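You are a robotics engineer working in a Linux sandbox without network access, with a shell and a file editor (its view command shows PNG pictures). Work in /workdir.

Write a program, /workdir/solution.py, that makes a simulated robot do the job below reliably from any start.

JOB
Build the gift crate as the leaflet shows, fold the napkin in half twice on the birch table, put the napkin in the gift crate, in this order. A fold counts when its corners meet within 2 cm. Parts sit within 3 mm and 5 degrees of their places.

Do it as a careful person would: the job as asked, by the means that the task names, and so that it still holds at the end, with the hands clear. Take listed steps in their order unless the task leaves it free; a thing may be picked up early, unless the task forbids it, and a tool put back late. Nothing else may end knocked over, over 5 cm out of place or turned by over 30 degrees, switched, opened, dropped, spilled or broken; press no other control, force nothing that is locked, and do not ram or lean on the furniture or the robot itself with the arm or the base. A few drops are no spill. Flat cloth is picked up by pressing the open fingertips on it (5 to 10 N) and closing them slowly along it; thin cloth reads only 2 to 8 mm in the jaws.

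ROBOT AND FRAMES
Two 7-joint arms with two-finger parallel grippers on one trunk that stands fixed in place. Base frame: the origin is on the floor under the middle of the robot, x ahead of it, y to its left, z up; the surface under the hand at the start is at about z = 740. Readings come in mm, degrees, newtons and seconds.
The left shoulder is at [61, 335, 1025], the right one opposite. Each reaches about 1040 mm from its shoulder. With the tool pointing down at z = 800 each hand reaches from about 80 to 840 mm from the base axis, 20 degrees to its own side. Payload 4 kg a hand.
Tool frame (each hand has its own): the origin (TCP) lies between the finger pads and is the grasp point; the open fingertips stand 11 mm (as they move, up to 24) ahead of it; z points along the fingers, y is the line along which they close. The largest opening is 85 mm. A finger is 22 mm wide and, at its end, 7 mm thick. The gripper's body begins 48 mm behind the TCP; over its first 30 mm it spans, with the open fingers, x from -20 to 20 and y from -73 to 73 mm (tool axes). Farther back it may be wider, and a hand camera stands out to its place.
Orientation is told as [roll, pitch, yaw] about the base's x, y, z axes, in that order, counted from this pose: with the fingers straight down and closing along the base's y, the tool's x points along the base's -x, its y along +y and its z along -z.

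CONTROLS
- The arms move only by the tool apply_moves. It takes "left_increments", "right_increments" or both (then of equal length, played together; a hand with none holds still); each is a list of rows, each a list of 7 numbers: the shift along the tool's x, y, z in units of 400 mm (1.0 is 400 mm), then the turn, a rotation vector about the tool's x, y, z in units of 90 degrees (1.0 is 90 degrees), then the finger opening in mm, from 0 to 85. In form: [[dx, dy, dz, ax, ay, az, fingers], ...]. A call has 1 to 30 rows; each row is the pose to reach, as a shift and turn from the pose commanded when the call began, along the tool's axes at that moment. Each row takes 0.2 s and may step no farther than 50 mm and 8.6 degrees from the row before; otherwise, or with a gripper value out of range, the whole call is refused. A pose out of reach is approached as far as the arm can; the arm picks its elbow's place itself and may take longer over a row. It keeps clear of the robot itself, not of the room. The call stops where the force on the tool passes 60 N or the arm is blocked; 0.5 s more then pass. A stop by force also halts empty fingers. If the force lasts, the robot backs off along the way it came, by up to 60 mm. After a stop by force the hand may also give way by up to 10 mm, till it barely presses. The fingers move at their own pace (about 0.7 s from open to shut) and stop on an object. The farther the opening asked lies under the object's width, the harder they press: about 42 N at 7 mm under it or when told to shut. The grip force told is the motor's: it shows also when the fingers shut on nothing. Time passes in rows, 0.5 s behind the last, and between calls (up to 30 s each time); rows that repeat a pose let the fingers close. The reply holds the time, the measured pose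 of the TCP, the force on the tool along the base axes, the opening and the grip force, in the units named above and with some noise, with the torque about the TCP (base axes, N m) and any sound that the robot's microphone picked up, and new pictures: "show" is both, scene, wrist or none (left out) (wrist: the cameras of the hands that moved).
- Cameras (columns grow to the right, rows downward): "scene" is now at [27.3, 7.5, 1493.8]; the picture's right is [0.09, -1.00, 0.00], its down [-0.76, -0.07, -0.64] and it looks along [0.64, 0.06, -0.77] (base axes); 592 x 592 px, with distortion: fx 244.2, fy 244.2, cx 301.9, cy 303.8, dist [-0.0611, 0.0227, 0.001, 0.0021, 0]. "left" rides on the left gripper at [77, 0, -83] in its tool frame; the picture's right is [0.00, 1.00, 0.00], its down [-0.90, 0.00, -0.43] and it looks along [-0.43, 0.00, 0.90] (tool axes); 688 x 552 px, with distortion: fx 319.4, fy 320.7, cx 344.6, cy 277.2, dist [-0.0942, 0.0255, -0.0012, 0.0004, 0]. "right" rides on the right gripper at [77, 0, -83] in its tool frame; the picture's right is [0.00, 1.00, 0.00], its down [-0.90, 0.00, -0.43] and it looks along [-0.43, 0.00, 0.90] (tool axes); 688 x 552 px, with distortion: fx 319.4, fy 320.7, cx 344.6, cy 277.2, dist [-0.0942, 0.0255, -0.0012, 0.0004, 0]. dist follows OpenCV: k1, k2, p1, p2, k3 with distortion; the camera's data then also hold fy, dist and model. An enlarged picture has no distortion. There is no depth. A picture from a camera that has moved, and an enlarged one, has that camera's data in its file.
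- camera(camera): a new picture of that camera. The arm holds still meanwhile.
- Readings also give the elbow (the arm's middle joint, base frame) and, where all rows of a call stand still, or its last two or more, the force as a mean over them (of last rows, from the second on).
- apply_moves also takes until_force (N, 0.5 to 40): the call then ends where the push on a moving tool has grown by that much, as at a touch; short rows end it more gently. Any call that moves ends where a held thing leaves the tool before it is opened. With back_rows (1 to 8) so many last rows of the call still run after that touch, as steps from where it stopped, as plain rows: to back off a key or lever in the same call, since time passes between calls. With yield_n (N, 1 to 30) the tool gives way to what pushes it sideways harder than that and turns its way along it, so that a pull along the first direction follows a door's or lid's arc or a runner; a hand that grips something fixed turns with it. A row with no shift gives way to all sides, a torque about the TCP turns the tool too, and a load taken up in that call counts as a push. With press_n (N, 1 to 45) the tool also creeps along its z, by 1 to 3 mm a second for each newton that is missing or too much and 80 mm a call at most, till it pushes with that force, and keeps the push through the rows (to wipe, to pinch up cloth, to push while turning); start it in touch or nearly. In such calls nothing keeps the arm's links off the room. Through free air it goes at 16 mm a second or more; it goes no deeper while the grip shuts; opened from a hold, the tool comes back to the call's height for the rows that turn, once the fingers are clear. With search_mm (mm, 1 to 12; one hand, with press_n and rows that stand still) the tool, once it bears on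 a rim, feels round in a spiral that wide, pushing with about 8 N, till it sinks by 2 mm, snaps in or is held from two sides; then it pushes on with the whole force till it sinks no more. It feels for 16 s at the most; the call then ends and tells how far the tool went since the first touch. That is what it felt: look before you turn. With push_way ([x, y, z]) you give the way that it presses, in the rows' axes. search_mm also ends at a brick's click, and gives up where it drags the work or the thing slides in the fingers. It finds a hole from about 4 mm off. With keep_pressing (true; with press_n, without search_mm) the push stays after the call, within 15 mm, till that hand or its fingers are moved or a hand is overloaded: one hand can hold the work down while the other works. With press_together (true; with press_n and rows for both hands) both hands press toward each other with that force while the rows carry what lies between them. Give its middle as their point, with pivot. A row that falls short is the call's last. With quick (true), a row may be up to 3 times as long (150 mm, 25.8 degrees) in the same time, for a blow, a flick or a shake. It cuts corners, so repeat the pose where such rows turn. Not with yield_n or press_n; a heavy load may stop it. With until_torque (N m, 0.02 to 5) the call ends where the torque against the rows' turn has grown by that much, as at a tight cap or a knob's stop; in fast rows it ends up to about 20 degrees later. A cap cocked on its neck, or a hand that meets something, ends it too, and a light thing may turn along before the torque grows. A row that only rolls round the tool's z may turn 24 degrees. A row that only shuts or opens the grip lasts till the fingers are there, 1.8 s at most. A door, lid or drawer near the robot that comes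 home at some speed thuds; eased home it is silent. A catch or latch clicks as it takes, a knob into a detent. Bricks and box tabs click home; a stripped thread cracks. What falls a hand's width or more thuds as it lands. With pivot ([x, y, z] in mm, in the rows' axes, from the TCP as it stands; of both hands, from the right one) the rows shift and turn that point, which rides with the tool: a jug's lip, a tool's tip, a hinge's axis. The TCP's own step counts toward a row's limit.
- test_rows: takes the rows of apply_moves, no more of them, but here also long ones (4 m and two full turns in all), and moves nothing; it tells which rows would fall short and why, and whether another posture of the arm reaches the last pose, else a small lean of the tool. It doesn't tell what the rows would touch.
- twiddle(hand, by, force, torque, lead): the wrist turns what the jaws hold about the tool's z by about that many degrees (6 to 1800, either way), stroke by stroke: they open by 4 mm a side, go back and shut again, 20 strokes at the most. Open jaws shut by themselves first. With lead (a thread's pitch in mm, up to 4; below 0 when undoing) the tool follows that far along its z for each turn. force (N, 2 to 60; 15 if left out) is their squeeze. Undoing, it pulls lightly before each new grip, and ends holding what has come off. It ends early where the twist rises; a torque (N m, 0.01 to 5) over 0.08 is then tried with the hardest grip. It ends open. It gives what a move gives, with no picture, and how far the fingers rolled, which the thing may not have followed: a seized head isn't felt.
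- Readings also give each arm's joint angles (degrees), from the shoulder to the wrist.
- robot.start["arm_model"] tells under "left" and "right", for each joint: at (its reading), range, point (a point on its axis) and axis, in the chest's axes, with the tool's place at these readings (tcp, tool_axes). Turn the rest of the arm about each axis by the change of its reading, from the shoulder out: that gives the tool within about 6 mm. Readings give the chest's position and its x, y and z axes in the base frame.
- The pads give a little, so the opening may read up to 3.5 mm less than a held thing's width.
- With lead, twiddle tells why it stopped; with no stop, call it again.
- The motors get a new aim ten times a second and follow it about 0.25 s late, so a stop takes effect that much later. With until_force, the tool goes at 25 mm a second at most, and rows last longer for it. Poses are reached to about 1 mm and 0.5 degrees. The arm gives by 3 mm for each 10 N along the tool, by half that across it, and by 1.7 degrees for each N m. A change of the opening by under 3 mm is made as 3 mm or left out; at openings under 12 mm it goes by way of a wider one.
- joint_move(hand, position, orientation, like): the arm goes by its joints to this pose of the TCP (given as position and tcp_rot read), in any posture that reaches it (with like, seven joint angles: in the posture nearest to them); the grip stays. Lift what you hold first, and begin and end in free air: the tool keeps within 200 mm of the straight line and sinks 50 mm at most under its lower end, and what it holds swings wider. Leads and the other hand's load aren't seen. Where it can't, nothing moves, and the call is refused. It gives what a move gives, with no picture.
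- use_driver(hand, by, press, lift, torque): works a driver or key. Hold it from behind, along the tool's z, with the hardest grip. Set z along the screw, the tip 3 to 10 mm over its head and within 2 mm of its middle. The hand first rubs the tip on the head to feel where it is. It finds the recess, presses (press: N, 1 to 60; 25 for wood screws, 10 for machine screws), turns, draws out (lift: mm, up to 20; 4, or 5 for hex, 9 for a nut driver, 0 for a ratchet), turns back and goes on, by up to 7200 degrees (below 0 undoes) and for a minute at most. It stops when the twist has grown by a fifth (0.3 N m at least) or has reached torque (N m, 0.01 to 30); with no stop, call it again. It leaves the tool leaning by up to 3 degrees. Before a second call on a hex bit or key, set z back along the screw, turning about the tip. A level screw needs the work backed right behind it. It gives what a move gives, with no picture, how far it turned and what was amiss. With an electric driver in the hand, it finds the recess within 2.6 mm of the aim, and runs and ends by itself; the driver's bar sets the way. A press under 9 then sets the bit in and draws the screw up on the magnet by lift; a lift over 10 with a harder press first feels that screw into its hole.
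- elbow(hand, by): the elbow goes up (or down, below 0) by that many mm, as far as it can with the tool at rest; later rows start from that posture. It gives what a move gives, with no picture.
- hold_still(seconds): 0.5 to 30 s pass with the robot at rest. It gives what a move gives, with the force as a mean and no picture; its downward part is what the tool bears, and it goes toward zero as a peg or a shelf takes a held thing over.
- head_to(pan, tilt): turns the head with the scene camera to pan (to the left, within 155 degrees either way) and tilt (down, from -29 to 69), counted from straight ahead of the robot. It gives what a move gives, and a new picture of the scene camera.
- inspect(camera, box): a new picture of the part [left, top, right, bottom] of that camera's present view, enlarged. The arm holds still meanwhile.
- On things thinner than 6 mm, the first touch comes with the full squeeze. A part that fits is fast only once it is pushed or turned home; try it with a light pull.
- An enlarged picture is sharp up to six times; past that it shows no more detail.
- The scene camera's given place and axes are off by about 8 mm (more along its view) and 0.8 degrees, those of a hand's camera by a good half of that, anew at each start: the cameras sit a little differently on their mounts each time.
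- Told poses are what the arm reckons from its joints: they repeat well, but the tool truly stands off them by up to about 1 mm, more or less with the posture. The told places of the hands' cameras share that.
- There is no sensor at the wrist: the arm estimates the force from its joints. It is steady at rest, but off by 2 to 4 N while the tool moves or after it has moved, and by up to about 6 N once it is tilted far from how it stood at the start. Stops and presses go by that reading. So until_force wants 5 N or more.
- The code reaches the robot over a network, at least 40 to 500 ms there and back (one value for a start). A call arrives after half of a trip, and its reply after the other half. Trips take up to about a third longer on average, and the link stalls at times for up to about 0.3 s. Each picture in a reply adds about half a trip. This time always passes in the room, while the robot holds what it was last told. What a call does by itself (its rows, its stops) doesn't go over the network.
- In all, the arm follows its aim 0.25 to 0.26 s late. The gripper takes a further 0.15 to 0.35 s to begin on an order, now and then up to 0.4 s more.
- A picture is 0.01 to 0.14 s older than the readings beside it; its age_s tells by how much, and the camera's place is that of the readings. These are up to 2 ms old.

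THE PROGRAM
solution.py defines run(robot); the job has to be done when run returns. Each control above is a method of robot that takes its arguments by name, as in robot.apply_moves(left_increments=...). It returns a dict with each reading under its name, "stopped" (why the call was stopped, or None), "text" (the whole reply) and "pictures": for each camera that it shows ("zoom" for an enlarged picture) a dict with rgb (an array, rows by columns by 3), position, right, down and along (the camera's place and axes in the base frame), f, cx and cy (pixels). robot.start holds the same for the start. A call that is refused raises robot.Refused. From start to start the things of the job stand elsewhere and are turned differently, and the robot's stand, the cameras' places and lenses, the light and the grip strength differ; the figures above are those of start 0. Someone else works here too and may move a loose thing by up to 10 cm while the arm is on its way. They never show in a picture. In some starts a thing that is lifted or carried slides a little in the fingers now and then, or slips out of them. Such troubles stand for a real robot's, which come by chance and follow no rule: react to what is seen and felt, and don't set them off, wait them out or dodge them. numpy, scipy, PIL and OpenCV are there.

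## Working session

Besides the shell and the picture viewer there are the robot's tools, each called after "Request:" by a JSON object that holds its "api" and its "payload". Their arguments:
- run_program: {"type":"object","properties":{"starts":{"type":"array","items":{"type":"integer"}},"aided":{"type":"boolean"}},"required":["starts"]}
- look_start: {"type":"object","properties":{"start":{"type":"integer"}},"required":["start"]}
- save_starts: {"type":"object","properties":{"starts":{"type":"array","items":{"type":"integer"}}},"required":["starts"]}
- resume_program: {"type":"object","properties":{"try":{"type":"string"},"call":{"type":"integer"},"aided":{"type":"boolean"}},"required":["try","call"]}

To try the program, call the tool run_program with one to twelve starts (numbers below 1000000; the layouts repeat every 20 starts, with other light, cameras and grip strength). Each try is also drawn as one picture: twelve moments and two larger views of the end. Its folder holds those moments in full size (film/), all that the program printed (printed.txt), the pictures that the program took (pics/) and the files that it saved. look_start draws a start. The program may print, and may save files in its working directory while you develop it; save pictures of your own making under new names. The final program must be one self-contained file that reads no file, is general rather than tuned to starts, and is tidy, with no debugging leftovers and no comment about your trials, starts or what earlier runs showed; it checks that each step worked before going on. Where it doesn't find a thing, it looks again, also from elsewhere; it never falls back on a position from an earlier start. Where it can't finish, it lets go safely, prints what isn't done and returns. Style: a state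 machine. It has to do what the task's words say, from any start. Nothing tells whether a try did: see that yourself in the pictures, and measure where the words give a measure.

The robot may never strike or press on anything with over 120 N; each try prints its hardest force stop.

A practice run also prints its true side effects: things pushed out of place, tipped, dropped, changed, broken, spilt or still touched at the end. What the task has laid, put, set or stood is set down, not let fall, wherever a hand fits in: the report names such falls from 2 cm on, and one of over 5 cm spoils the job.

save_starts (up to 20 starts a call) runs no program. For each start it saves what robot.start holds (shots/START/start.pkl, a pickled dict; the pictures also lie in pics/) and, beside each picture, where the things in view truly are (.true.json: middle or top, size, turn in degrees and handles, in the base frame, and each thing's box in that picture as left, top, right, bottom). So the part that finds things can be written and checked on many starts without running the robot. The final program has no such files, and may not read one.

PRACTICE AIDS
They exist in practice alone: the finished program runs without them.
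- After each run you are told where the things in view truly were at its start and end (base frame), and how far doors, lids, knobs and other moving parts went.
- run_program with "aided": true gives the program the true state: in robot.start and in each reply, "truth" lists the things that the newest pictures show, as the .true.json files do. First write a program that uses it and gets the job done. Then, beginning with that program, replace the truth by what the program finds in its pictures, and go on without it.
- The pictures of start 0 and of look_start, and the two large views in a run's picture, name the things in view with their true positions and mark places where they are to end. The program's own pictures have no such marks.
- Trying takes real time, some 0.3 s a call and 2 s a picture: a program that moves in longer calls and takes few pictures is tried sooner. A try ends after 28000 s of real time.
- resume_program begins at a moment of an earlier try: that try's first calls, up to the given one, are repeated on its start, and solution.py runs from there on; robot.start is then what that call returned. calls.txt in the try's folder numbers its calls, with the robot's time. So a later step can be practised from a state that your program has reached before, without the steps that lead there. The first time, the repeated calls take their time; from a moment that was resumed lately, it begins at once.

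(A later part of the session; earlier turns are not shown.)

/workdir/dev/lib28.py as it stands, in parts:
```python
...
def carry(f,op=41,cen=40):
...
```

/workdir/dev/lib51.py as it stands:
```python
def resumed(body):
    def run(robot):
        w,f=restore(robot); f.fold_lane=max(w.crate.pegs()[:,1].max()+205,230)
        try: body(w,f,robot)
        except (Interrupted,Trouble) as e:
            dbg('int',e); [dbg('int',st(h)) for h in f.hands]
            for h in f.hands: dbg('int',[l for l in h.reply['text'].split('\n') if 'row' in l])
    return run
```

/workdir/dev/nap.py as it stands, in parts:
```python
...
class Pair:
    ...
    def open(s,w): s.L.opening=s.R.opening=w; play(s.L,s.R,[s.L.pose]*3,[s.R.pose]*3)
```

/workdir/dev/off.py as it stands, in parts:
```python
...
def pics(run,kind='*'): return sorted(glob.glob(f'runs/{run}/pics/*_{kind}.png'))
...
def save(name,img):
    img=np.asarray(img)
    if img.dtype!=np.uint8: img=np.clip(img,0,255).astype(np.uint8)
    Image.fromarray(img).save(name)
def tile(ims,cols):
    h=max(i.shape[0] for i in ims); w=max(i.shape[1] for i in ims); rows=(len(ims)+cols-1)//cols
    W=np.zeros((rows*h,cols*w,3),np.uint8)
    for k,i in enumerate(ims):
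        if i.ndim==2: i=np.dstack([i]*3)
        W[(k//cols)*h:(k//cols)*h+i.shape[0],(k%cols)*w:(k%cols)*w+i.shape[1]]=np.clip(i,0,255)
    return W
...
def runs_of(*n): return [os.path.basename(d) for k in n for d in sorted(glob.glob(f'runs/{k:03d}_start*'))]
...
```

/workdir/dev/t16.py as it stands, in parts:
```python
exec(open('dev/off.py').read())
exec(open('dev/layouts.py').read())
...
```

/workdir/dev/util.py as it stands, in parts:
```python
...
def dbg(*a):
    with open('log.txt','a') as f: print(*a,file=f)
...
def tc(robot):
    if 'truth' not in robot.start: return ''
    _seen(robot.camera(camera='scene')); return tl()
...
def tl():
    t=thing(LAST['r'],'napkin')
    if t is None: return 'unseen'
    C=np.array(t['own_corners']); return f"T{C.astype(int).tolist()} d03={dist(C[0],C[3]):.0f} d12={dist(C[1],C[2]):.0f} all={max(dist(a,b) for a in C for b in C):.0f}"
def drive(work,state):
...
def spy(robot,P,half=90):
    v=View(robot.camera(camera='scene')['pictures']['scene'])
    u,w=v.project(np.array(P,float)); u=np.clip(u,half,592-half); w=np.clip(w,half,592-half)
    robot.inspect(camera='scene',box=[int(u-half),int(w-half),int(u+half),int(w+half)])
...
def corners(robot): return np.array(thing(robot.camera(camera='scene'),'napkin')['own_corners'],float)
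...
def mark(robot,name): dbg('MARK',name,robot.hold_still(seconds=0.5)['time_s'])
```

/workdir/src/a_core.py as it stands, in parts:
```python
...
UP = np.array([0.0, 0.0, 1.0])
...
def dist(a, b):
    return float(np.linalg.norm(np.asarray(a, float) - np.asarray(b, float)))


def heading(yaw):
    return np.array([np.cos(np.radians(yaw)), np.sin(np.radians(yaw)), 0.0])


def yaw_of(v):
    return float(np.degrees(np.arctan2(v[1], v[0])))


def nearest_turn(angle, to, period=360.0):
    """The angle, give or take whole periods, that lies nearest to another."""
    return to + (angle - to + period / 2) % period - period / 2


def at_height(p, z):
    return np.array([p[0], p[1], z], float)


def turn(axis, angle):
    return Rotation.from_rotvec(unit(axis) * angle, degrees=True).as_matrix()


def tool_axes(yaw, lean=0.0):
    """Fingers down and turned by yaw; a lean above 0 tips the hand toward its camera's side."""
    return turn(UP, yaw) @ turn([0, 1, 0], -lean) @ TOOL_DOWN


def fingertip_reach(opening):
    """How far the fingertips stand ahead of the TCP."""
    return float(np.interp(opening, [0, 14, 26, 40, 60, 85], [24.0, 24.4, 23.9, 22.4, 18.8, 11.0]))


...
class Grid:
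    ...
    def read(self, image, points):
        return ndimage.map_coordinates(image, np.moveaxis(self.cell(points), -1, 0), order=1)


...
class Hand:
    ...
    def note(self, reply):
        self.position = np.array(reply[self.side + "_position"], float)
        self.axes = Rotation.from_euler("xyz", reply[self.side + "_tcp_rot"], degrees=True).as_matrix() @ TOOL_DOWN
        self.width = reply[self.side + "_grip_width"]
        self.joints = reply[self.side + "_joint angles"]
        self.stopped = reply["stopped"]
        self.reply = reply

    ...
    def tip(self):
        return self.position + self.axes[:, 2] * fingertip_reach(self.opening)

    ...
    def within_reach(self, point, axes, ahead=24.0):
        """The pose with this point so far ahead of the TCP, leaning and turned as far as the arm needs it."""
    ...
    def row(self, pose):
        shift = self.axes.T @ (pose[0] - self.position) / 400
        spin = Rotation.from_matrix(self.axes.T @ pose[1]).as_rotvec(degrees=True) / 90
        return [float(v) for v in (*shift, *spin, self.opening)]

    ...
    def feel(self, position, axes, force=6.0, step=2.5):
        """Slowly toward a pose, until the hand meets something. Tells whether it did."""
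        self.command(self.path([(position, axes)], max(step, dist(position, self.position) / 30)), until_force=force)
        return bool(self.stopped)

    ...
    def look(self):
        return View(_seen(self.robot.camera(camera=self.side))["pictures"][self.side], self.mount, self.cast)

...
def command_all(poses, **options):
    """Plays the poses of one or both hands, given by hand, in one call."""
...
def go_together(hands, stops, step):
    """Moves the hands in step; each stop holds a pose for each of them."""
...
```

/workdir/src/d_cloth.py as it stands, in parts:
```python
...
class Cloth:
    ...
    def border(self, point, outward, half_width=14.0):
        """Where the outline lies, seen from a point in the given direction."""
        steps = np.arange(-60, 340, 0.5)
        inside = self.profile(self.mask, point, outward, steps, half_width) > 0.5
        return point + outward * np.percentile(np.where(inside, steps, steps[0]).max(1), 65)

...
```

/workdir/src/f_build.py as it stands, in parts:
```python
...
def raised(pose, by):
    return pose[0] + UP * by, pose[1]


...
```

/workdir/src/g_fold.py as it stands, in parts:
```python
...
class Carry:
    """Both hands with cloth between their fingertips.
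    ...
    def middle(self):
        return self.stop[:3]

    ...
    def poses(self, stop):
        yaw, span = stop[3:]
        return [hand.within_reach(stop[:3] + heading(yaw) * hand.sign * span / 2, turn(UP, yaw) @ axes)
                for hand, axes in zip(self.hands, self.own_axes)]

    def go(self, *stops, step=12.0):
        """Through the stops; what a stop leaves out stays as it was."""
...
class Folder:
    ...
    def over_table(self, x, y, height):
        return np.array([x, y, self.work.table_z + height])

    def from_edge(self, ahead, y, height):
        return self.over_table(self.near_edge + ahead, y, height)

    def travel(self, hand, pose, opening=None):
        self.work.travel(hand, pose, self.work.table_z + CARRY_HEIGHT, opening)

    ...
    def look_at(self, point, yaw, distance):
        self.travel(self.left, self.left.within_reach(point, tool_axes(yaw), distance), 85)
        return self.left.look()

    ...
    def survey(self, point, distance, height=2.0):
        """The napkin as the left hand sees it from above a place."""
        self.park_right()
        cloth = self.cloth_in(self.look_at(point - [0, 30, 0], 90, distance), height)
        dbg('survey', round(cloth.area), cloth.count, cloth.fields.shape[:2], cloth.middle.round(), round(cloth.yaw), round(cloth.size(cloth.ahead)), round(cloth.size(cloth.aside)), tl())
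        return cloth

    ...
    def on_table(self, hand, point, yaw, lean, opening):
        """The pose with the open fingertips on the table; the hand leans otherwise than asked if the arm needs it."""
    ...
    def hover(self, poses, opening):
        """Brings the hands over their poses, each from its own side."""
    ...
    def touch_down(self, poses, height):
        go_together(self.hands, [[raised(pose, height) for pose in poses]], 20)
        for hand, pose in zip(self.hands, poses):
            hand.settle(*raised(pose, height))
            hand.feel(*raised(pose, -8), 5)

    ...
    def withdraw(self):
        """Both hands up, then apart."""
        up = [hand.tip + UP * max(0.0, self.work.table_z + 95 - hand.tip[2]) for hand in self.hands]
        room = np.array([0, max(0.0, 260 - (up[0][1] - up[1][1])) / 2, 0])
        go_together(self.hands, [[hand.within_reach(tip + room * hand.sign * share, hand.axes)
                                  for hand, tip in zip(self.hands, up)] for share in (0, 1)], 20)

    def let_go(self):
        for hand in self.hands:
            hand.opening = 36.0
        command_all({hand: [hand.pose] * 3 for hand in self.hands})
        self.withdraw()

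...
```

View /workdir/v/a.png

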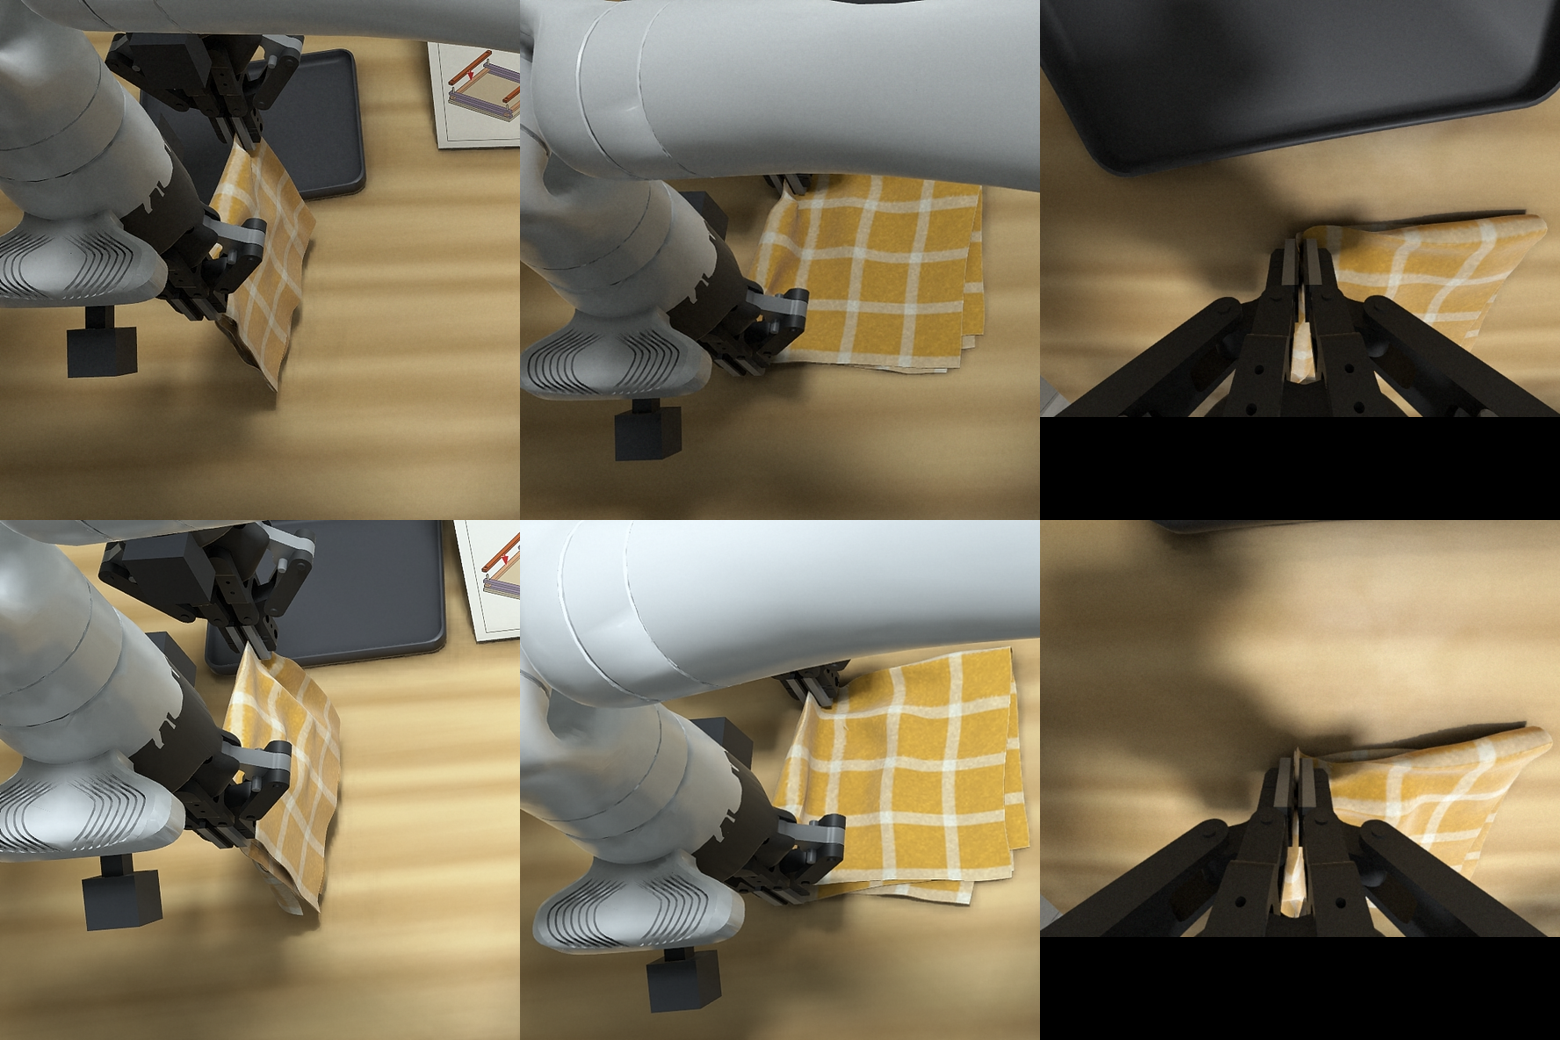

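```bash
cd /workdir && cat >> dev/lib51.py <<'F'
def plough(f,edge_points,outward,turns,leans,inset=30,margin=10,roll=3,press=7,stages=(0.6,0.3)):
    """still finger's face inset from the edge points; the other comes from outside"""
    opening=inset+margin; yaw=yaw_of(edge_points[0]-edge_points[1]); poses=[]
    base=nearest_turn(yaw_of(outward)+90,yaw,180)
    for hand,p,own,lean in zip(f.hands,edge_points,turns,leans):
        mid=p-outward*(inset-opening/2)
        pos,axes=f.on_table(hand,mid,base+own,lean,opening)
        axes=turn(np.cross(UP,outward),roll)@axes
        poses.append((at_height(mid,f.work.table_z)-axes[:,2]*fingertip_reach(opening),axes))
    f.hover(poses,opening); f.touch_down(poses,14)
    widths=[opening]
    for stage in stages:
        widths+=[*np.linspace(widths[-1],max(opening*stage,12),6)[1:]]; widths+=widths[-1:]*3
    rows={h.side+'_increments':[] for h in f.hands}
    for hand,width in itertools.product(f.hands,widths+[12.0]+[0.0]*5):
        hand.opening=width
        rows[hand.side+'_increments'].append(hand.row((hand.position-outward*(opening-max(width,5))/2,hand.axes)))
    reply=f.work.robot.apply_moves(**rows,press_n=press)
    for h in f.hands: h.note(reply)
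    dbg('plough',[h.width for h in f.hands],[h.tip.round(1) for h in f.hands],tc(f.work.robot))
    f.carry=Carry(*f.hands)
def tilt(carry,angle):
    carry.own_axes=[turn([1,0,0],angle)@a for a in carry.own_axes]
F
cat > dev/e43.py <<'F'
@resumed
def run(w,f,robot):
    cloth=f.survey(f.from_edge(190,f.fold_lane,0),260,3); ahead,aside=cloth.ahead,cloth.aside
    C=corners(robot); dbg(C.tolist())
    def far_end(s):
        p=cloth.border(cloth.middle+aside*s*125,ahead)-ahead*14
        return cloth.border(p,aside*s,8)
    near_r=np.array([max(C[1,0],C[2,0])+12,(C[1,1]+C[2,1])/2,743]); near_l=np.array([max(C[0,0],C[3,0])+12,(C[0,1]+C[3,1])/2,743])
    far_r,far_l=far_end(-1),far_end(1)+aside*6
    dbg('ends',near_r,far_r,near_l,far_l)
    plough(f,[far_r,near_r],-aside,(180,0),(4,6),inset=INSET); c=f.carry; f.left.look()
    a=c.middle.copy(); b=at_height((near_l+far_l)/2-aside*(INSET-4),748); L=dist(a,b); yaw1=yaw_of(far_l-near_l)
    def at(s,h): return at_height(a+(b-a)*s,740+h), c.yaw+(yaw1-c.yaw)*s
    c.go(at(0.04,30),at(0.25,85),at(0.5,110)); spy(robot,c.middle-UP*50,60)
    c.go(at(0.75,75),at(0.95,25),at(1,9)); dbg('over',tc(robot)); f.left.look(); spy(robot,c.middle,50)
    for op in (14,40):
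        for h in f.hands: h.opening=op
        command_all({h:[h.pose]*3 for h in f.hands}); dbg('open',op,tc(robot)); f.left.look()
    go_together(f.hands,[[h.within_reach(h.tip+aside*30+UP*12,h.axes) for h in f.hands]],10); dbg('pushed',tc(robot))
    f.withdraw(); dbg('left',tc(robot))
    f.survey(c.middle-[0,75,0],200,5)
F
bash dev/rs e43 083_start132 "INSET=30"
```

```text
(no output)
```

Request:
{"api": "resume_program", "payload": {"try": "083_start132", "call": 95, "aided": true}}

```text
start 132: the program ran to its end; ended at 282 s after 41 calls; force stops 0; side effects: none; picture: runs/087_start132/film.png
truly, at the start (base frame, mm): gift crate middle [473.0, -202.0, 770.0], turned -87.0 degrees; purple slat middle [287.0, -407.0, 752.0], turned -96.0 degrees; purple slat middle [334.0, -470.0, 752.0], turned -90.0 degrees; orange slat middle [762.0, -470.0, 744.0], turned 105.0 degrees; orange slat middle [547.0, -470.0, 752.0], turned -90.0 degrees; purple slat middle [369.0, -472.0, 752.0], turned -90.0 degrees; purple slat middle [405.0, -468.0, 752.0], turned -90.0 degrees; orange slat middle [582.0, -472.0, 752.0], turned -90.0 degrees; orange slat middle [618.0, -468.0, 752.0], turned -90.0 degrees; purple slat middle [440.0, -470.0, 752.0], turned -90.0 degrees; purple slat middle [476.0, -472.0, 752.0], turned -90.0 degrees; napkin middle [662.0, 291.0, 759.0], its own corners [[573.0, 372.0, 745.0], [594.0, 192.0, 756.0], [748.0, 205.0, 745.0], [733.0, 386.0, 745.0]], 30% lying open; birch table top [548.0, -50.0, 740.0], turned -90.0 degrees; gift crate top [473.0, -202.0, 751.0], turned -87.0 degrees; slat board middle [458.0, -470.0, 744.0], turned -90.0 degrees; crate leaflet middle [723.0, -96.0, 873.0], turned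 -92.0 degrees
truly, at the end (base frame, mm): gift crate middle [473.0, -202.0, 770.0], turned -87.0 degrees; purple slat middle [287.0, -407.0, 752.0], turned -96.0 degrees; purple slat middle [334.0, -470.0, 752.0], turned -90.0 degrees; orange slat middle [762.0, -470.0, 744.0], turned 105.0 degrees; orange slat middle [547.0, -470.0, 752.0], turned -90.0 degrees; purple slat middle [369.0, -472.0, 752.0], turned -90.0 degrees; purple slat middle [405.0, -468.0, 752.0], turned -90.0 degrees; orange slat middle [582.0, -472.0, 752.0], turned -90.0 degrees; orange slat middle [618.0, -468.0, 752.0], turned -90.0 degrees; purple slat middle [440.0, -470.0, 752.0], turned -90.0 degrees; purple slat middle [476.0, -472.0, 752.0], turned -90.0 degrees; napkin middle [446.0, 324.0, 744.0], its own corners [[378.0, 410.0, 741.0], [380.0, 400.0, 755.0], [386.0, 380.0, 755.0], [373.0, 400.0, 741.0]], 27% lying open; birch table top [548.0, -50.0, 740.0], turned -90.0 degrees; gift crate top [473.0, -202.0, 751.0], turned -87.0 degrees; napkin tray middle [663.0, 290.0, 748.0], turned -83.0 degrees; slat board middle [458.0, -470.0, 744.0], turned -90.0 degrees
truly, parts that move: door lever turns from 0 (shut) to 40 (open) degrees: -0 at the start, -0 to -0 on the way, -0 at the end
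```

```bash
cd /workdir; bash dev/sh 87 "[^mcet]|carr|ends"; cat > dev/lastpics.py <<'F'
# usage: lastpics.py run# "z-2 z-1 l-4 r-1 ..." cols width
exec(open('dev/off.py').read())
ims=[]; W=int(sys.argv[4]) if len(sys.argv)>4 else 480
for r in runs_of(*map(int,sys.argv[1].split(','))):
    if len(sys.argv)>5 and r.split('start')[1] not in sys.argv[5].split(): continue
    for k in sys.argv[2].split():
        P=pics(r,dict(z='zoom',l='left',r='right',s='scene')[k[0]])
        try: im=Image.open(P[int(k[1:])]).convert('RGB')
        except IndexError: ims.append(np.zeros((5,5,3))); continue
        im=np.array(im.resize((W,int(W*im.height/im.width)))); cv2.putText(im,r[4:]+' '+k,(4,14),0,0.5,(255,255,255)); ims.append(im)
save('v/a.png',tile(ims,int(sys.argv[3])))
F
rm -f v/a.png; python3 dev/lastpics.py 87 "l-5 z-2 z-1 l-4 l-2 l-1" 3
```

```text
## runs/087_start132
survey 45502 32 4,8 [452 227 743] -2 157 306 T[378,395|367,80|375,75|374,388] d03=8 d12=9 all=320
[378,395|367,80|375,75|374,388]
ends [387 77.5 743] [510.4 69.88 743] [390 391.5 743] [514.24 386.47 743]
hands gap 52.445028246143266
plough [4.3,3.2] [512.2,96.5,741.7|390.2,106,741.8] T[378,395|376,107|384,107|374,388] d03=8 d12=9 all=288
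carried [451 232 850 -3 122] [2.8,3.2] T[378,396|374,235,847|382,236,844|374,388] d03=9 d12=9 all=193
carried [451 363 749 -2 122] [2.8,3.2] 
over T[378,409|376,365,752|384,366,749|374,400] d03=10 d12=9 all=45
open 14 T[378,410|378,359,759|386,361,751|374,401] d03=10 d12=11 all=54
open 40 T[378,410|382,371,764|387,369,754|373,400] d03=11 d12=11 all=45
pushed T[378,410|380,400,755|386,380,755|373,400] d03=11 d12=21 all=34
left T[378,410|380,400,755|386,380,755|373,400] d03=11 d12=21 all=34
survey 19871 16 4,4 [447 325 745] -4 142 139 T[378,410|380,400,755|386,380,755|373,400] d03=11 d12=21 all=34
```

View /workdir/v/a.png

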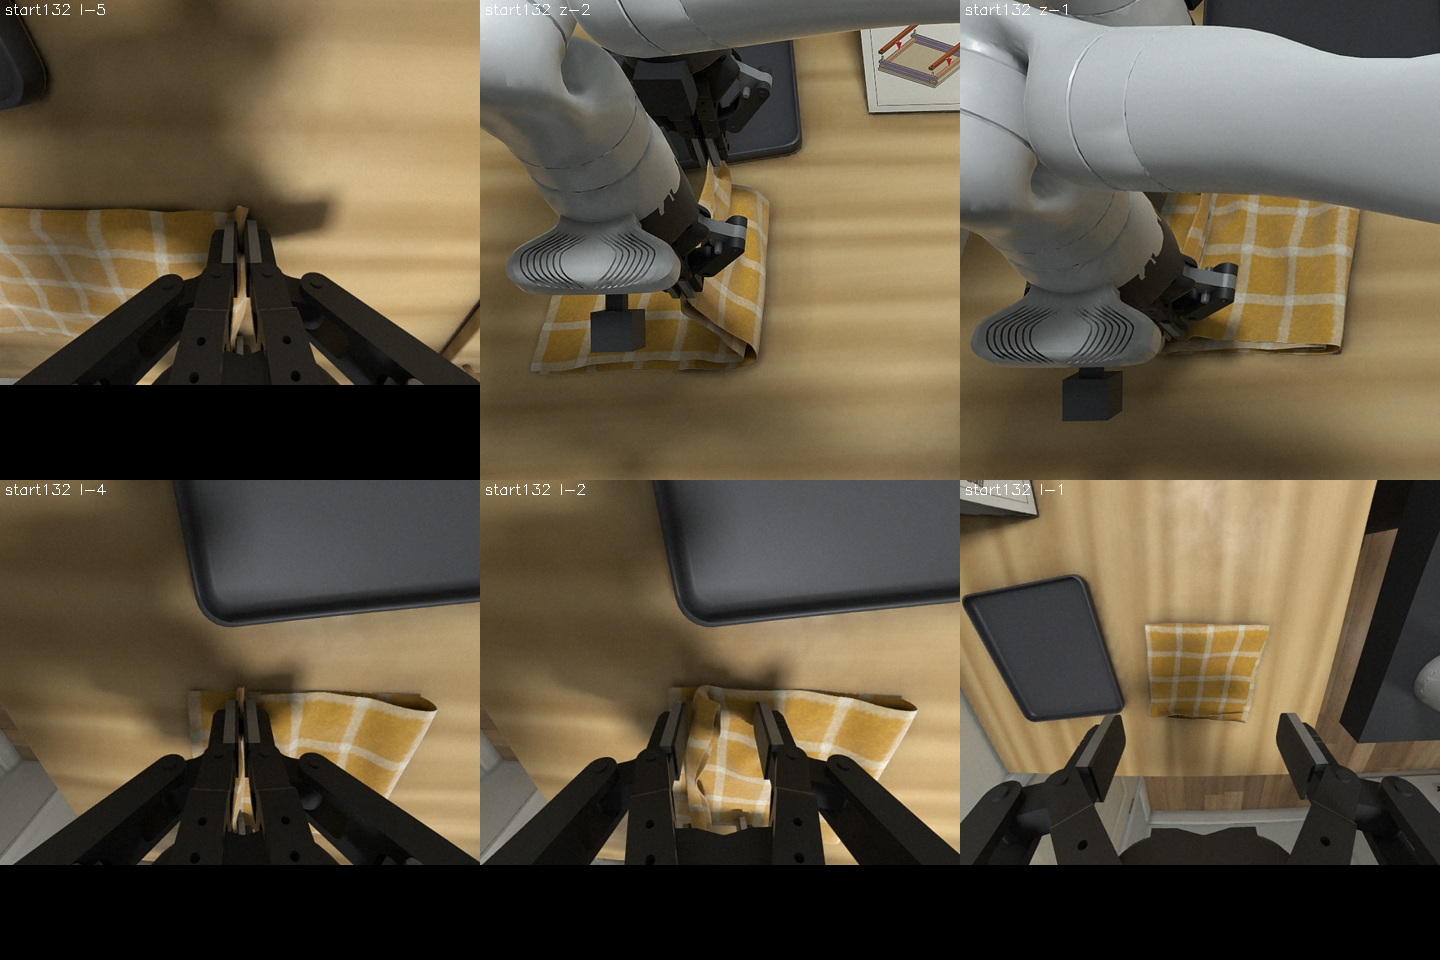

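```bash
cd /workdir && python3 - <<'F'
s=open('dev/e43.py').read()
i=s.index("    c.go(at(0.04,30)")
s=s[:i]+'''    c.go(at(0.04,30),at(0.25,90),at(0.5,PEAK),at(0.6,PEAK-8)); spy(robot,c.middle-UP*50,60)
    c.go(at(0.8,75)); dbg(tc(robot)); c.go(at(0.93,35),at(1,8)); dbg('over',tc(robot)); f.left.look(); spy(robot,c.middle,50)
    for h in f.hands: h.opening=24
    command_all({h:[h.pose]*3 for h in f.hands}); dbg('open',tc(robot))
    for k in range(3):
        go_together(f.hands,[[h.within_reach(at_height(h.tip+aside*20,747),h.axes) for h in f.hands]],8); dbg('pushed',tc(robot)); f.left.look()
    f.withdraw(); dbg('left',tc(robot))
    f.survey(c.middle-[0,55,0],200,5); mark(robot,'quarter')
    v=f.look_at(f.over_table(c.middle[0],c.middle[1]-45,0),0,60); 
'''
open('dev/e43.py','w').write(s)
u=open('dev/util.py').read()
u=u.replace('return f"T{C.astype(int).tolist()}','return f"T{C.round().astype(int).tolist()}')
open('dev/util.py','w').write(u)
F
bash dev/rs e43 083_start132 "INSET=30;PEAK=130"
```

```text
(no output)
```

Request:
{"api": "resume_program", "payload": {"try": "083_start132", "call": 95, "aided": true}}

```text
start 132: the program ran to its end; ended at 289 s after 47 calls; force stops 0; side effects: none; picture: runs/088_start132/film.png
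truly, at the start (base frame, mm): gift crate middle [473.0, -202.0, 770.0], turned -87.0 degrees; purple slat middle [287.0, -407.0, 752.0], turned -96.0 degrees; purple slat middle [334.0, -470.0, 752.0], turned -90.0 degrees; orange slat middle [762.0, -470.0, 744.0], turned 105.0 degrees; orange slat middle [547.0, -470.0, 752.0], turned -90.0 degrees; purple slat middle [369.0, -472.0, 752.0], turned -90.0 degrees; purple slat middle [405.0, -468.0, 752.0], turned -90.0 degrees; orange slat middle [582.0, -472.0, 752.0], turned -90.0 degrees; orange slat middle [618.0, -468.0, 752.0], turned -90.0 degrees; purple slat middle [440.0, -470.0, 752.0], turned -90.0 degrees; purple slat middle [476.0, -472.0, 752.0], turned -90.0 degrees; napkin middle [662.0, 291.0, 759.0], its own corners [[573.0, 372.0, 745.0], [594.0, 192.0, 756.0], [748.0, 205.0, 745.0], [733.0, 386.0, 745.0]], 30% lying open; birch table top [548.0, -50.0, 740.0], turned -90.0 degrees; gift crate top [473.0, -202.0, 751.0], turned -87.0 degrees; slat board middle [458.0, -470.0, 744.0], turned -90.0 degrees; crate leaflet middle [723.0, -96.0, 873.0], turned -92.0 degrees
truly, at the end (base frame, mm): gift crate middle [473.0, -202.0, 770.0], turned -87.0 degrees; purple slat middle [287.0, -407.0, 752.0], turned -96.0 degrees; purple slat middle [334.0, -470.0, 752.0], turned -90.0 degrees; orange slat middle [762.0, -470.0, 744.0], turned 105.0 degrees; orange slat middle [547.0, -470.0, 752.0], turned -90.0 degrees; purple slat middle [369.0, -472.0, 752.0], turned -90.0 degrees; purple slat middle [405.0, -468.0, 752.0], turned -90.0 degrees; orange slat middle [582.0, -472.0, 752.0], turned -90.0 degrees; orange slat middle [618.0, -468.0, 752.0], turned -90.0 degrees; purple slat middle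 [440.0, -470.0, 752.0], turned -90.0 degrees; purple slat middle [476.0, -472.0, 752.0], turned -90.0 degrees; napkin middle [455.0, 363.0, 744.0], its own corners [[382.0, 439.0, 741.0], [380.0, 431.0, 756.0], [390.0, 425.0, 757.0], [379.0, 431.0, 741.0]], 25% lying open; birch table top [548.0, -50.0, 740.0], turned -90.0 degrees; gift crate top [473.0, -202.0, 751.0], turned -87.0 degrees; napkin tray middle [663.0, 290.0, 748.0], turned -83.0 degrees; slat board middle [458.0, -470.0, 744.0], turned -90.0 degrees
truly, parts that move: door lever turns from 0 (shut) to 40 (open) degrees: -0 at the start, -0 to -0 on the way, -0 at the end
```

```bash
cd /workdir; bash dev/sh 88 "[^mcet]|carr|ends"; rm -f v/a.png; python3 dev/lastpics.py 88 "z-1 l-5 l-4 l-3 l-2 l-1" 3
```

```text
## runs/088_start132
survey 45502 32 4,8 [452 227 743] -2 157 306 T[378,395|367,80|375,75|374,388] d03=8 d12=9 all=320
[378,395|367,80|375,75|374,388]
ends [387 77.5 743] [510.4 69.88 743] [390 391.5 743] [514.24 386.47 743]
hands gap 52.445028246143266
plough [2.8,4.1] [513.2,97.4,741.8|390.7,105.5] T[380,391|379,106|386,106|376,385] d03=7 d12=8 all=285
carried [451 258 862 -3 123] [2.4,3.6] T[380,393|376,262,858|383,262,856|376,386] d03=8 d12=7 all=176
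carried [451 311 815 -2 123] [2.4,3.6] T[380,394|378,314,817|385,314,814|376,386] d03=9 d12=8 all=110
T[380,394|378,314,817|386,314,814|376,386] d03=9 d12=9 all=110
carried [451 363 748 -2 123] [2.4,4.1] 
over T[378,392|377,366,749|384,367,747|375,384] d03=9 d12=7 all=27
open T[380,394|382,363,763|386,356,748|377,386] d03=9 d12=17 all=39
pushed T[381,400|379,390,756|387,374|378,391] d03=10 d12=22 all=27
pushed T[382,419|380,409,756|389,394|379,411] d03=9 d12=21 all=26
pushed T[382,440|381,430,756|389,414|379,431] d03=10 d12=22 all=27
left T[382,439|380,431,756|390,425,757|379,431] d03=9 d12=12 all=23
survey 21800 15 4,4 [458 364 745] 1 143 156 T[382,439|380,431,756|390,425,757|379,431] d03=9 d12=12 all=23
MARK quarter 285
```

View /workdir/v/a.png

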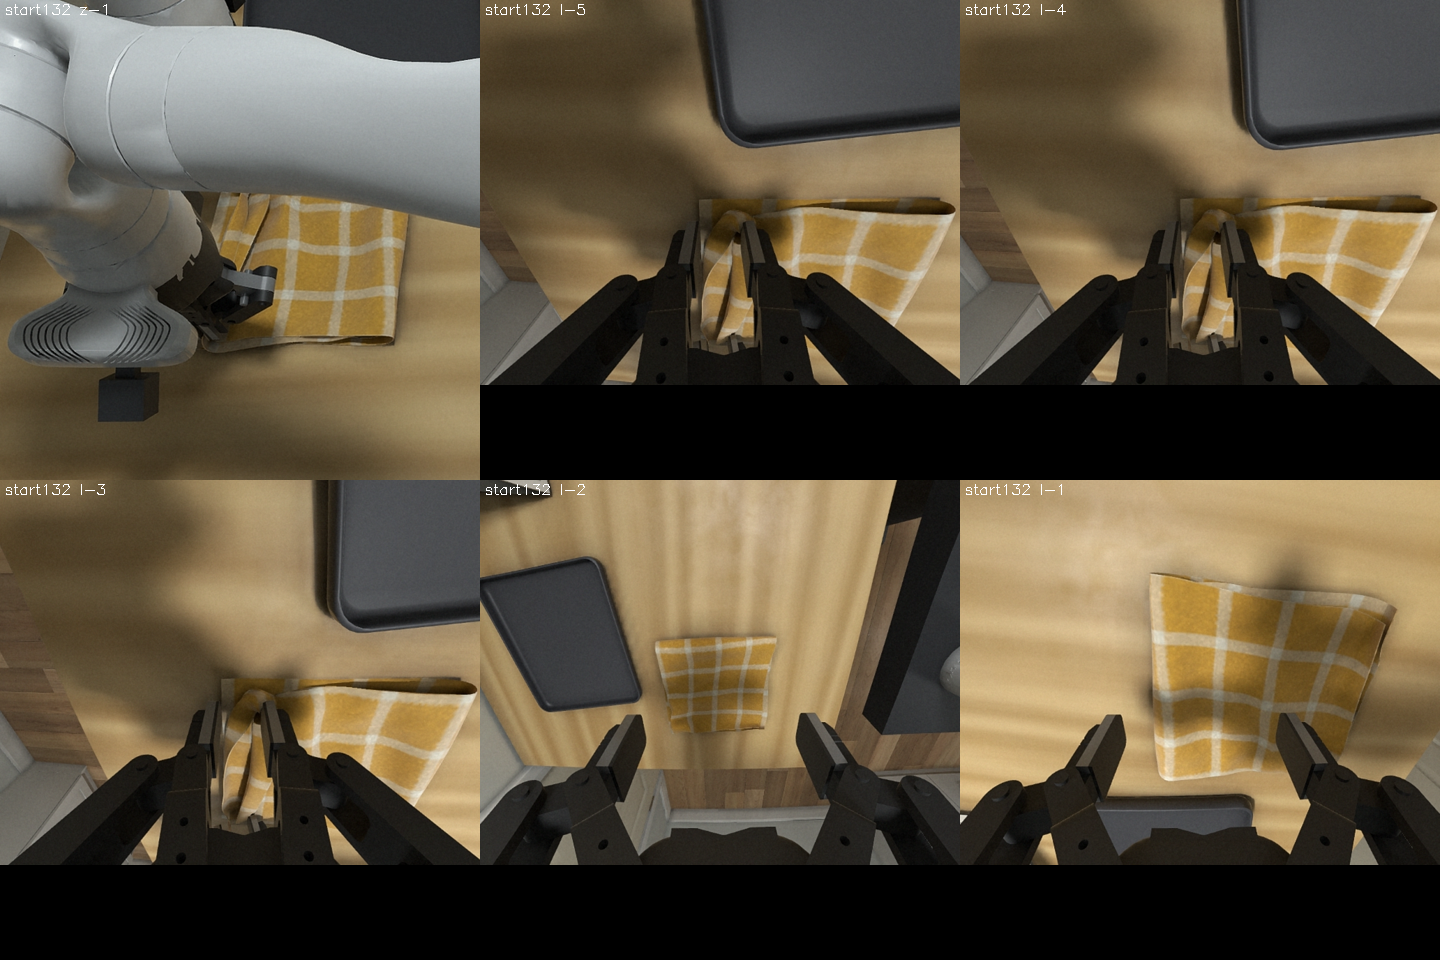

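```bash
cd /workdir && tail -2 runs/088_start132/calls.txt; cat >> dev/lib51.py <<'F'
def pat(f,hand,points,yaw=90,force=8):
    for p in points:
        pose=hand.within_reach(at_height(p,f.work.table_z),tool_axes(yaw))
        if dist(hand.tip[:2],p[:2])>60 or hand.opening: f.travel(hand,raised(pose,40),0)
        else: hand.go(raised(pose,30))
        hand.go(raised(pose,12)); hand.feel(*raised(pose,-8),force); hand.go(raised(pose,30))
def transfer(f,robot,inset=30):
    C=corners(robot); cloth=f.survey(at_height(C.mean(0)+[75,-70,0],740),200,5); ahead,aside=cloth.ahead,cloth.aside
    x=C[:,0]; F=np.array([(x.min()+x.max())/2,np.median(C[:,1])-16,743])
    P=cloth.border(cloth.border(cloth.middle-ahead*55,-aside)+aside*15,-ahead,8)-ahead*4
    dbg('ends',F,P)
    plough(f,[F,P],-ahead,(180,-180),(14,-5),inset=inset); c=f.carry; crate=f.work.crate
    c.go((c.middle+ahead*10+UP*30,),(c.middle+ahead*80+UP*120,),(c.middle+ahead*100+UP*185,)); spy(robot,c.middle-UP*60,50)
    yaw=nearest_turn(crate.yaw,0,90)
    def stop(a,h): return crate.middle+heading(yaw)*a+UP*h, yaw*0.7+90
    c.go((at_height(c.middle,crate.middle[2]+200),),stop(60,200),step=18)
    c.go(stop(72,140)); spy(robot,c.middle-UP*60,50)
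    c.go(stop(55,112),stop(10,75),stop(-35,35),stop(-50,7)); dbg('down',tc(robot))
    f.let_go(); dbg('IN',tc(robot),crate.middle,yaw)
    f.travel(f.right,(f.over_table(400,crate.middle[1]-330,320),tool_axes(-90)),60); f.look_at(crate.middle,0,160)
F
cat > dev/e44.py <<'F'
@resumed
def run(w,f,robot):
    C=corners(robot); L=f.left
    pat(f,L,[C[1]+[14,-8,0]]); dbg('pat',tc(robot))
    pat(f,L,[C[1]+[14,-20,0]]); dbg('pat',tc(robot))
    pat(f,L,[C[1]+[14,-32,0]]); dbg('pat',tc(robot))
    transfer(f,robot)
F
bash dev/rs e44 083_start132 ""
```

```text
141 288.5 s apply_moves
142 288.7 s camera
```

Request:
{"api": "resume_program", "payload": {"try": "088_start132", "call": 142, "aided": true}}

```text
start 132: the program ran to its end; ended at 381 s after 57 calls; force stops 0; side effects: none; picture: runs/089_start132/film.png
truly, at the start (base frame, mm): gift crate middle [473.0, -202.0, 770.0], turned -87.0 degrees; purple slat middle [287.0, -407.0, 752.0], turned -96.0 degrees; purple slat middle [334.0, -470.0, 752.0], turned -90.0 degrees; orange slat middle [762.0, -470.0, 744.0], turned 105.0 degrees; orange slat middle [547.0, -470.0, 752.0], turned -90.0 degrees; purple slat middle [369.0, -472.0, 752.0], turned -90.0 degrees; purple slat middle [405.0, -468.0, 752.0], turned -90.0 degrees; orange slat middle [582.0, -472.0, 752.0], turned -90.0 degrees; orange slat middle [618.0, -468.0, 752.0], turned -90.0 degrees; purple slat middle [440.0, -470.0, 752.0], turned -90.0 degrees; purple slat middle [476.0, -472.0, 752.0], turned -90.0 degrees; napkin middle [662.0, 291.0, 759.0], its own corners [[573.0, 372.0, 745.0], [594.0, 192.0, 756.0], [748.0, 205.0, 745.0], [733.0, 386.0, 745.0]], 30% lying open; birch table top [548.0, -50.0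, 740.0], turned -90.0 degrees; gift crate top [473.0, -202.0, 751.0], turned -87.0 degrees; slat board middle [458.0, -470.0, 744.0], turned -90.0 degrees; crate leaflet middle [723.0, -96.0, 873.0], turned -92.0 degrees
truly, at the end (base frame, mm): gift crate middle [473.0, -202.0, 770.0], turned -87.0 degrees; purple slat middle [287.0, -407.0, 752.0], turned -96.0 degrees; purple slat middle [334.0, -470.0, 752.0], turned -90.0 degrees; orange slat middle [762.0, -470.0, 744.0], turned 105.0 degrees; orange slat middle [547.0, -470.0, 752.0], turned -90.0 degrees; purple slat middle [369.0, -472.0, 752.0], turned -90.0 degrees; purple slat middle [405.0, -468.0, 752.0], turned -90.0 degrees; orange slat middle [582.0, -472.0, 752.0], turned -90.0 degrees; orange slat middle [618.0, -468.0, 752.0], turned -90.0 degrees; purple slat middle [440.0, -470.0, 752.0], turned -90.0 degrees; purple slat middle [476.0, -472.0, 752.0], turned -90.0 degrees; napkin middle [474.0, -197.0, 756.0], its own corners [[404.0, -125.0, 753.0], [398.0, -130.0, 764.0], [409.0, -134.0, 774.0], [419.0, -135.0, 751.0]], 25% lying open; birch table top [548.0, -50.0, 740.0], turned -90.0 degrees; gift crate top [473.0, -202.0, 751.0], turned -87.0 degrees; crate leaflet middle [723.0, -96.0, 873.0], turned -92.0 degrees; slat board middle [458.0, -470.0, 744.0], turned -90.0 degrees
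truly, parts that move: door lever turns from 0 (shut) to 40 (open) degrees: -0 at the start, -0 to -0 on the way, -0 at the end
```

```bash
cd /workdir; bash dev/sh 89 "[^mcet]|carr|ends"; rm -f v/a.png; python3 dev/lastpics.py 89 "l-2 z-2 z-1 l-1" 4 420
```

```text
## runs/089_start132
pat T[380,438|386,428,750|393,424,754|378,429] d03=9 d12=9 all=23
pat T[380,438|386,428,750|392,424,754|378,429] d03=9 d12=8 all=23
pat T[380,438|386,428,750|392,424,754|378,429] d03=9 d12=8 all=23
survey 21859 12 3,4 [457 365 745] 1 143 155 T[380,438|386,428,750|392,424,754|378,429] d03=9 d12=8 all=23
ends [385 412.5 743] [373.41 307.32 745]
hands gap -2.574486449209971
plough [6.9,8] [412.2,413.5,745|402,310.4,742.2] T[409,438|406,433,758|420,436,765|410,428] d03=10 d12=16 all=28
carried [507 364 929 84 104] [4.8,6.9] T[510,436,924|505,431,938|516,437,946|512,428,920] d03=9 d12=15 all=28
carried [ 533 -199 951 92 104] [4.8,7.1] T[525,-123,950|521,-129,963|532,-122,972|528,-131,946] d03=9 d12=16 all=28
carried [ 545 -198 891 92 104] [4.8,7.1] T[538,-122,889|534,-128,902|545,-121,911|541,-130,885] d03=9 d12=16 all=28
carried [ 423 -205 758 92 104] [4.8,7.1] 
down T[419,-129,758|414,-135,771|427,-129,779|421,-137,753] d03=10 d12=16 all=28
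IN T[404,-125,753|398,-130,764|409,-134,774|419,-135,751] d03=18 d12=15 all=25 [ 473 -202 751] 3
```

View /workdir/v/a.png

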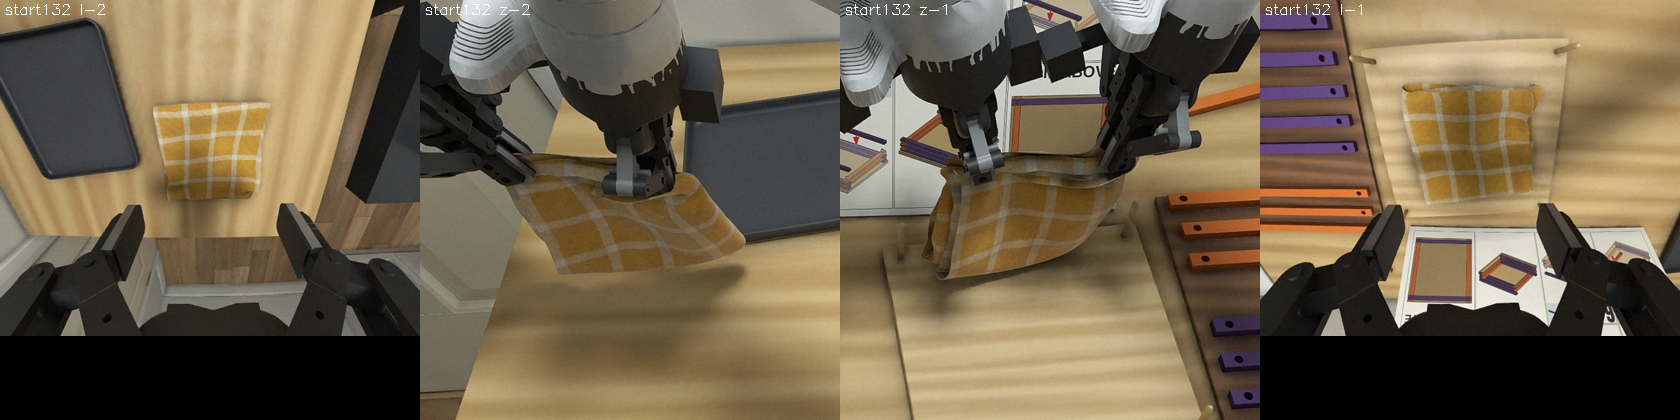

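```bash
cd /workdir && cat >> dev/lib51.py <<'F'
def zfold(f,robot,inset=30,peak=130,short=4):
    cloth=f.survey(f.from_edge(190,f.fold_lane,0),260,3); ahead,aside=cloth.ahead,cloth.aside
    C=corners(robot)
    far_r=cloth.border(cloth.border(cloth.middle-aside*125,ahead)-ahead*14,-aside,8)
    near_r=np.array([max(C[1,0],C[2,0])+12,(C[1,1]+C[2,1])/2,743]); dx=near_r[0]-(C[1,0]+C[2,0])/2
    plough(f,[far_r,near_r],-aside,(180,0),(4,6),inset=inset); c=f.carry
    x=c.middle[0]; H=f.fold_lane-150
    def at(y,h): return (f.over_table(x,y,h),)
    y0=c.middle[1]
    c.go(at(y0+10,30),at(y0+80,140),at(y0+160,260),at(y0+160,310),step=18); c.go((at(H,310)[0],0),step=18)
    c.go(at(H,298),at(H+30,275),at(H+110,205),at(H+250,110)); spy(robot,c.middle-[0,100,100],60)
    C=corners(robot); E=(C[0]+C[3])/2; dbg('laid',tc(robot))
    c.go(at(E[1]+157,peak)); f.left.look(); f.right.look(); C=corners(robot); E=(C[0]+C[3])/2
    x=E[0]+dx+c.span/2
    c.go(at(E[1]+131,peak-8),at(E[1]+78,75)); f.left.look(); f.right.look()
    c.go(at(E[1]+44,35),at(E[1]+inset-short,8)); dbg('over',tc(robot))
    f.let_go(); dbg('left',tc(robot))
    f.survey(c.middle+[0,50,0],200,5); mark(robot,'quarter')
def transfer2(f,robot,inset=30):
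    C=corners(robot); cloth=f.survey(at_height(C.mean(0)+[75,70,0],740),200,5); ahead,aside=cloth.ahead,cloth.aside
    x=C[:,0]; F=np.array([(x.min()+x.max())/2,np.median(C[:,1])+15,743])
    P=cloth.border(cloth.border(cloth.middle-ahead*55,aside)-aside*13,-ahead,8)-ahead*4
    dbg('ends',F,P)
    plough(f,[P,F],-ahead,(180,-180),(12,-5),inset=inset); c=f.carry; crate=f.work.crate
    c.go((c.middle+ahead*10+UP*30,),(c.middle+ahead*80+UP*120,),(c.middle+ahead*100+UP*200,))
    yaw=nearest_turn(crate.yaw,0,90)
    def stop(a,h): return crate.middle+heading(yaw)*a+UP*h, yaw*0.7+90
    c.go((at_height(c.middle,crate.middle[2]+200),),stop(60,200),step=18)
    c.go(stop(72,140),stop(55,112),stop(10,75),stop(-35,35),stop(-50,7)); dbg('down',tc(robot))
    f.let_go(); dbg('IN',tc(robot),crate.middle,yaw)
    f.travel(f.right,(f.over_table(400,crate.middle[1]-330,320),tool_axes(-90)),60); f.look_at(crate.middle,0,160)
F
cat > dev/e45.py <<'F'
@resumed
def run(w,f,robot):
    zfold(f,robot); transfer2(f,robot)
F
bash dev/rs e45 083_start132 ""
```

```text
(no output)
```

Request:
{"api": "resume_program", "payload": {"try": "083_start132", "call": 95, "aided": true}}

```text
start 132: the program ran to its end; ended at 365 s after 75 calls; force stops 0; side effects: none; picture: runs/090_start132/film.png
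truly, at the start (base frame, mm): gift crate middle [473.0, -202.0, 770.0], turned -87.0 degrees; purple slat middle [287.0, -407.0, 752.0], turned -96.0 degrees; purple slat middle [334.0, -470.0, 752.0], turned -90.0 degrees; orange slat middle [762.0, -470.0, 744.0], turned 105.0 degrees; orange slat middle [547.0, -470.0, 752.0], turned -90.0 degrees; purple slat middle [369.0, -472.0, 752.0], turned -90.0 degrees; purple slat middle [405.0, -468.0, 752.0], turned -90.0 degrees; orange slat middle [582.0, -472.0, 752.0], turned -90.0 degrees; orange slat middle [618.0, -468.0, 752.0], turned -90.0 degrees; purple slat middle [440.0, -470.0, 752.0], turned -90.0 degrees; purple slat middle [476.0, -472.0, 752.0], turned -90.0 degrees; napkin middle [662.0, 291.0, 759.0], its own corners [[573.0, 372.0, 745.0], [594.0, 192.0, 756.0], [748.0, 205.0, 745.0], [733.0, 386.0, 745.0]], 30% lying open; birch table top [548.0, -50.0, 740.0], turned -90.0 degrees; gift crate top [473.0, -202.0, 751.0], turned -87.0 degrees; slat board middle [458.0, -470.0, 744.0], turned -90.0 degrees; crate leaflet middle [723.0, -96.0, 873.0], turned -92.0 degrees
truly, at the end (base frame, mm): gift crate middle [473.0, -202.0, 770.0], turned -87.0 degrees; purple slat middle [287.0, -407.0, 752.0], turned -96.0 degrees; purple slat middle [334.0, -470.0, 752.0], turned -90.0 degrees; orange slat middle [762.0, -470.0, 744.0], turned 105.0 degrees; orange slat middle [547.0, -470.0, 752.0], turned -90.0 degrees; purple slat middle [369.0, -472.0, 752.0], turned -90.0 degrees; purple slat middle [405.0, -468.0, 752.0], turned -90.0 degrees; orange slat middle [582.0, -472.0, 752.0], turned -90.0 degrees; orange slat middle [618.0, -468.0, 752.0], turned -90.0 degrees; purple slat middle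 [440.0, -470.0, 752.0], turned -90.0 degrees; purple slat middle [476.0, -472.0, 752.0], turned -90.0 degrees; napkin middle [478.0, -208.0, 758.0], its own corners [[414.0, -293.0, 758.0], [407.0, -273.0, 771.0], [418.0, -273.0, 765.0], [423.0, -303.0, 770.0]], 26% lying open; birch table top [548.0, -50.0, 740.0], turned -90.0 degrees; gift crate top [473.0, -202.0, 751.0], turned -87.0 degrees; crate leaflet middle [723.0, -96.0, 873.0], turned -92.0 degrees; slat board middle [458.0, -470.0, 744.0], turned -90.0 degrees
```

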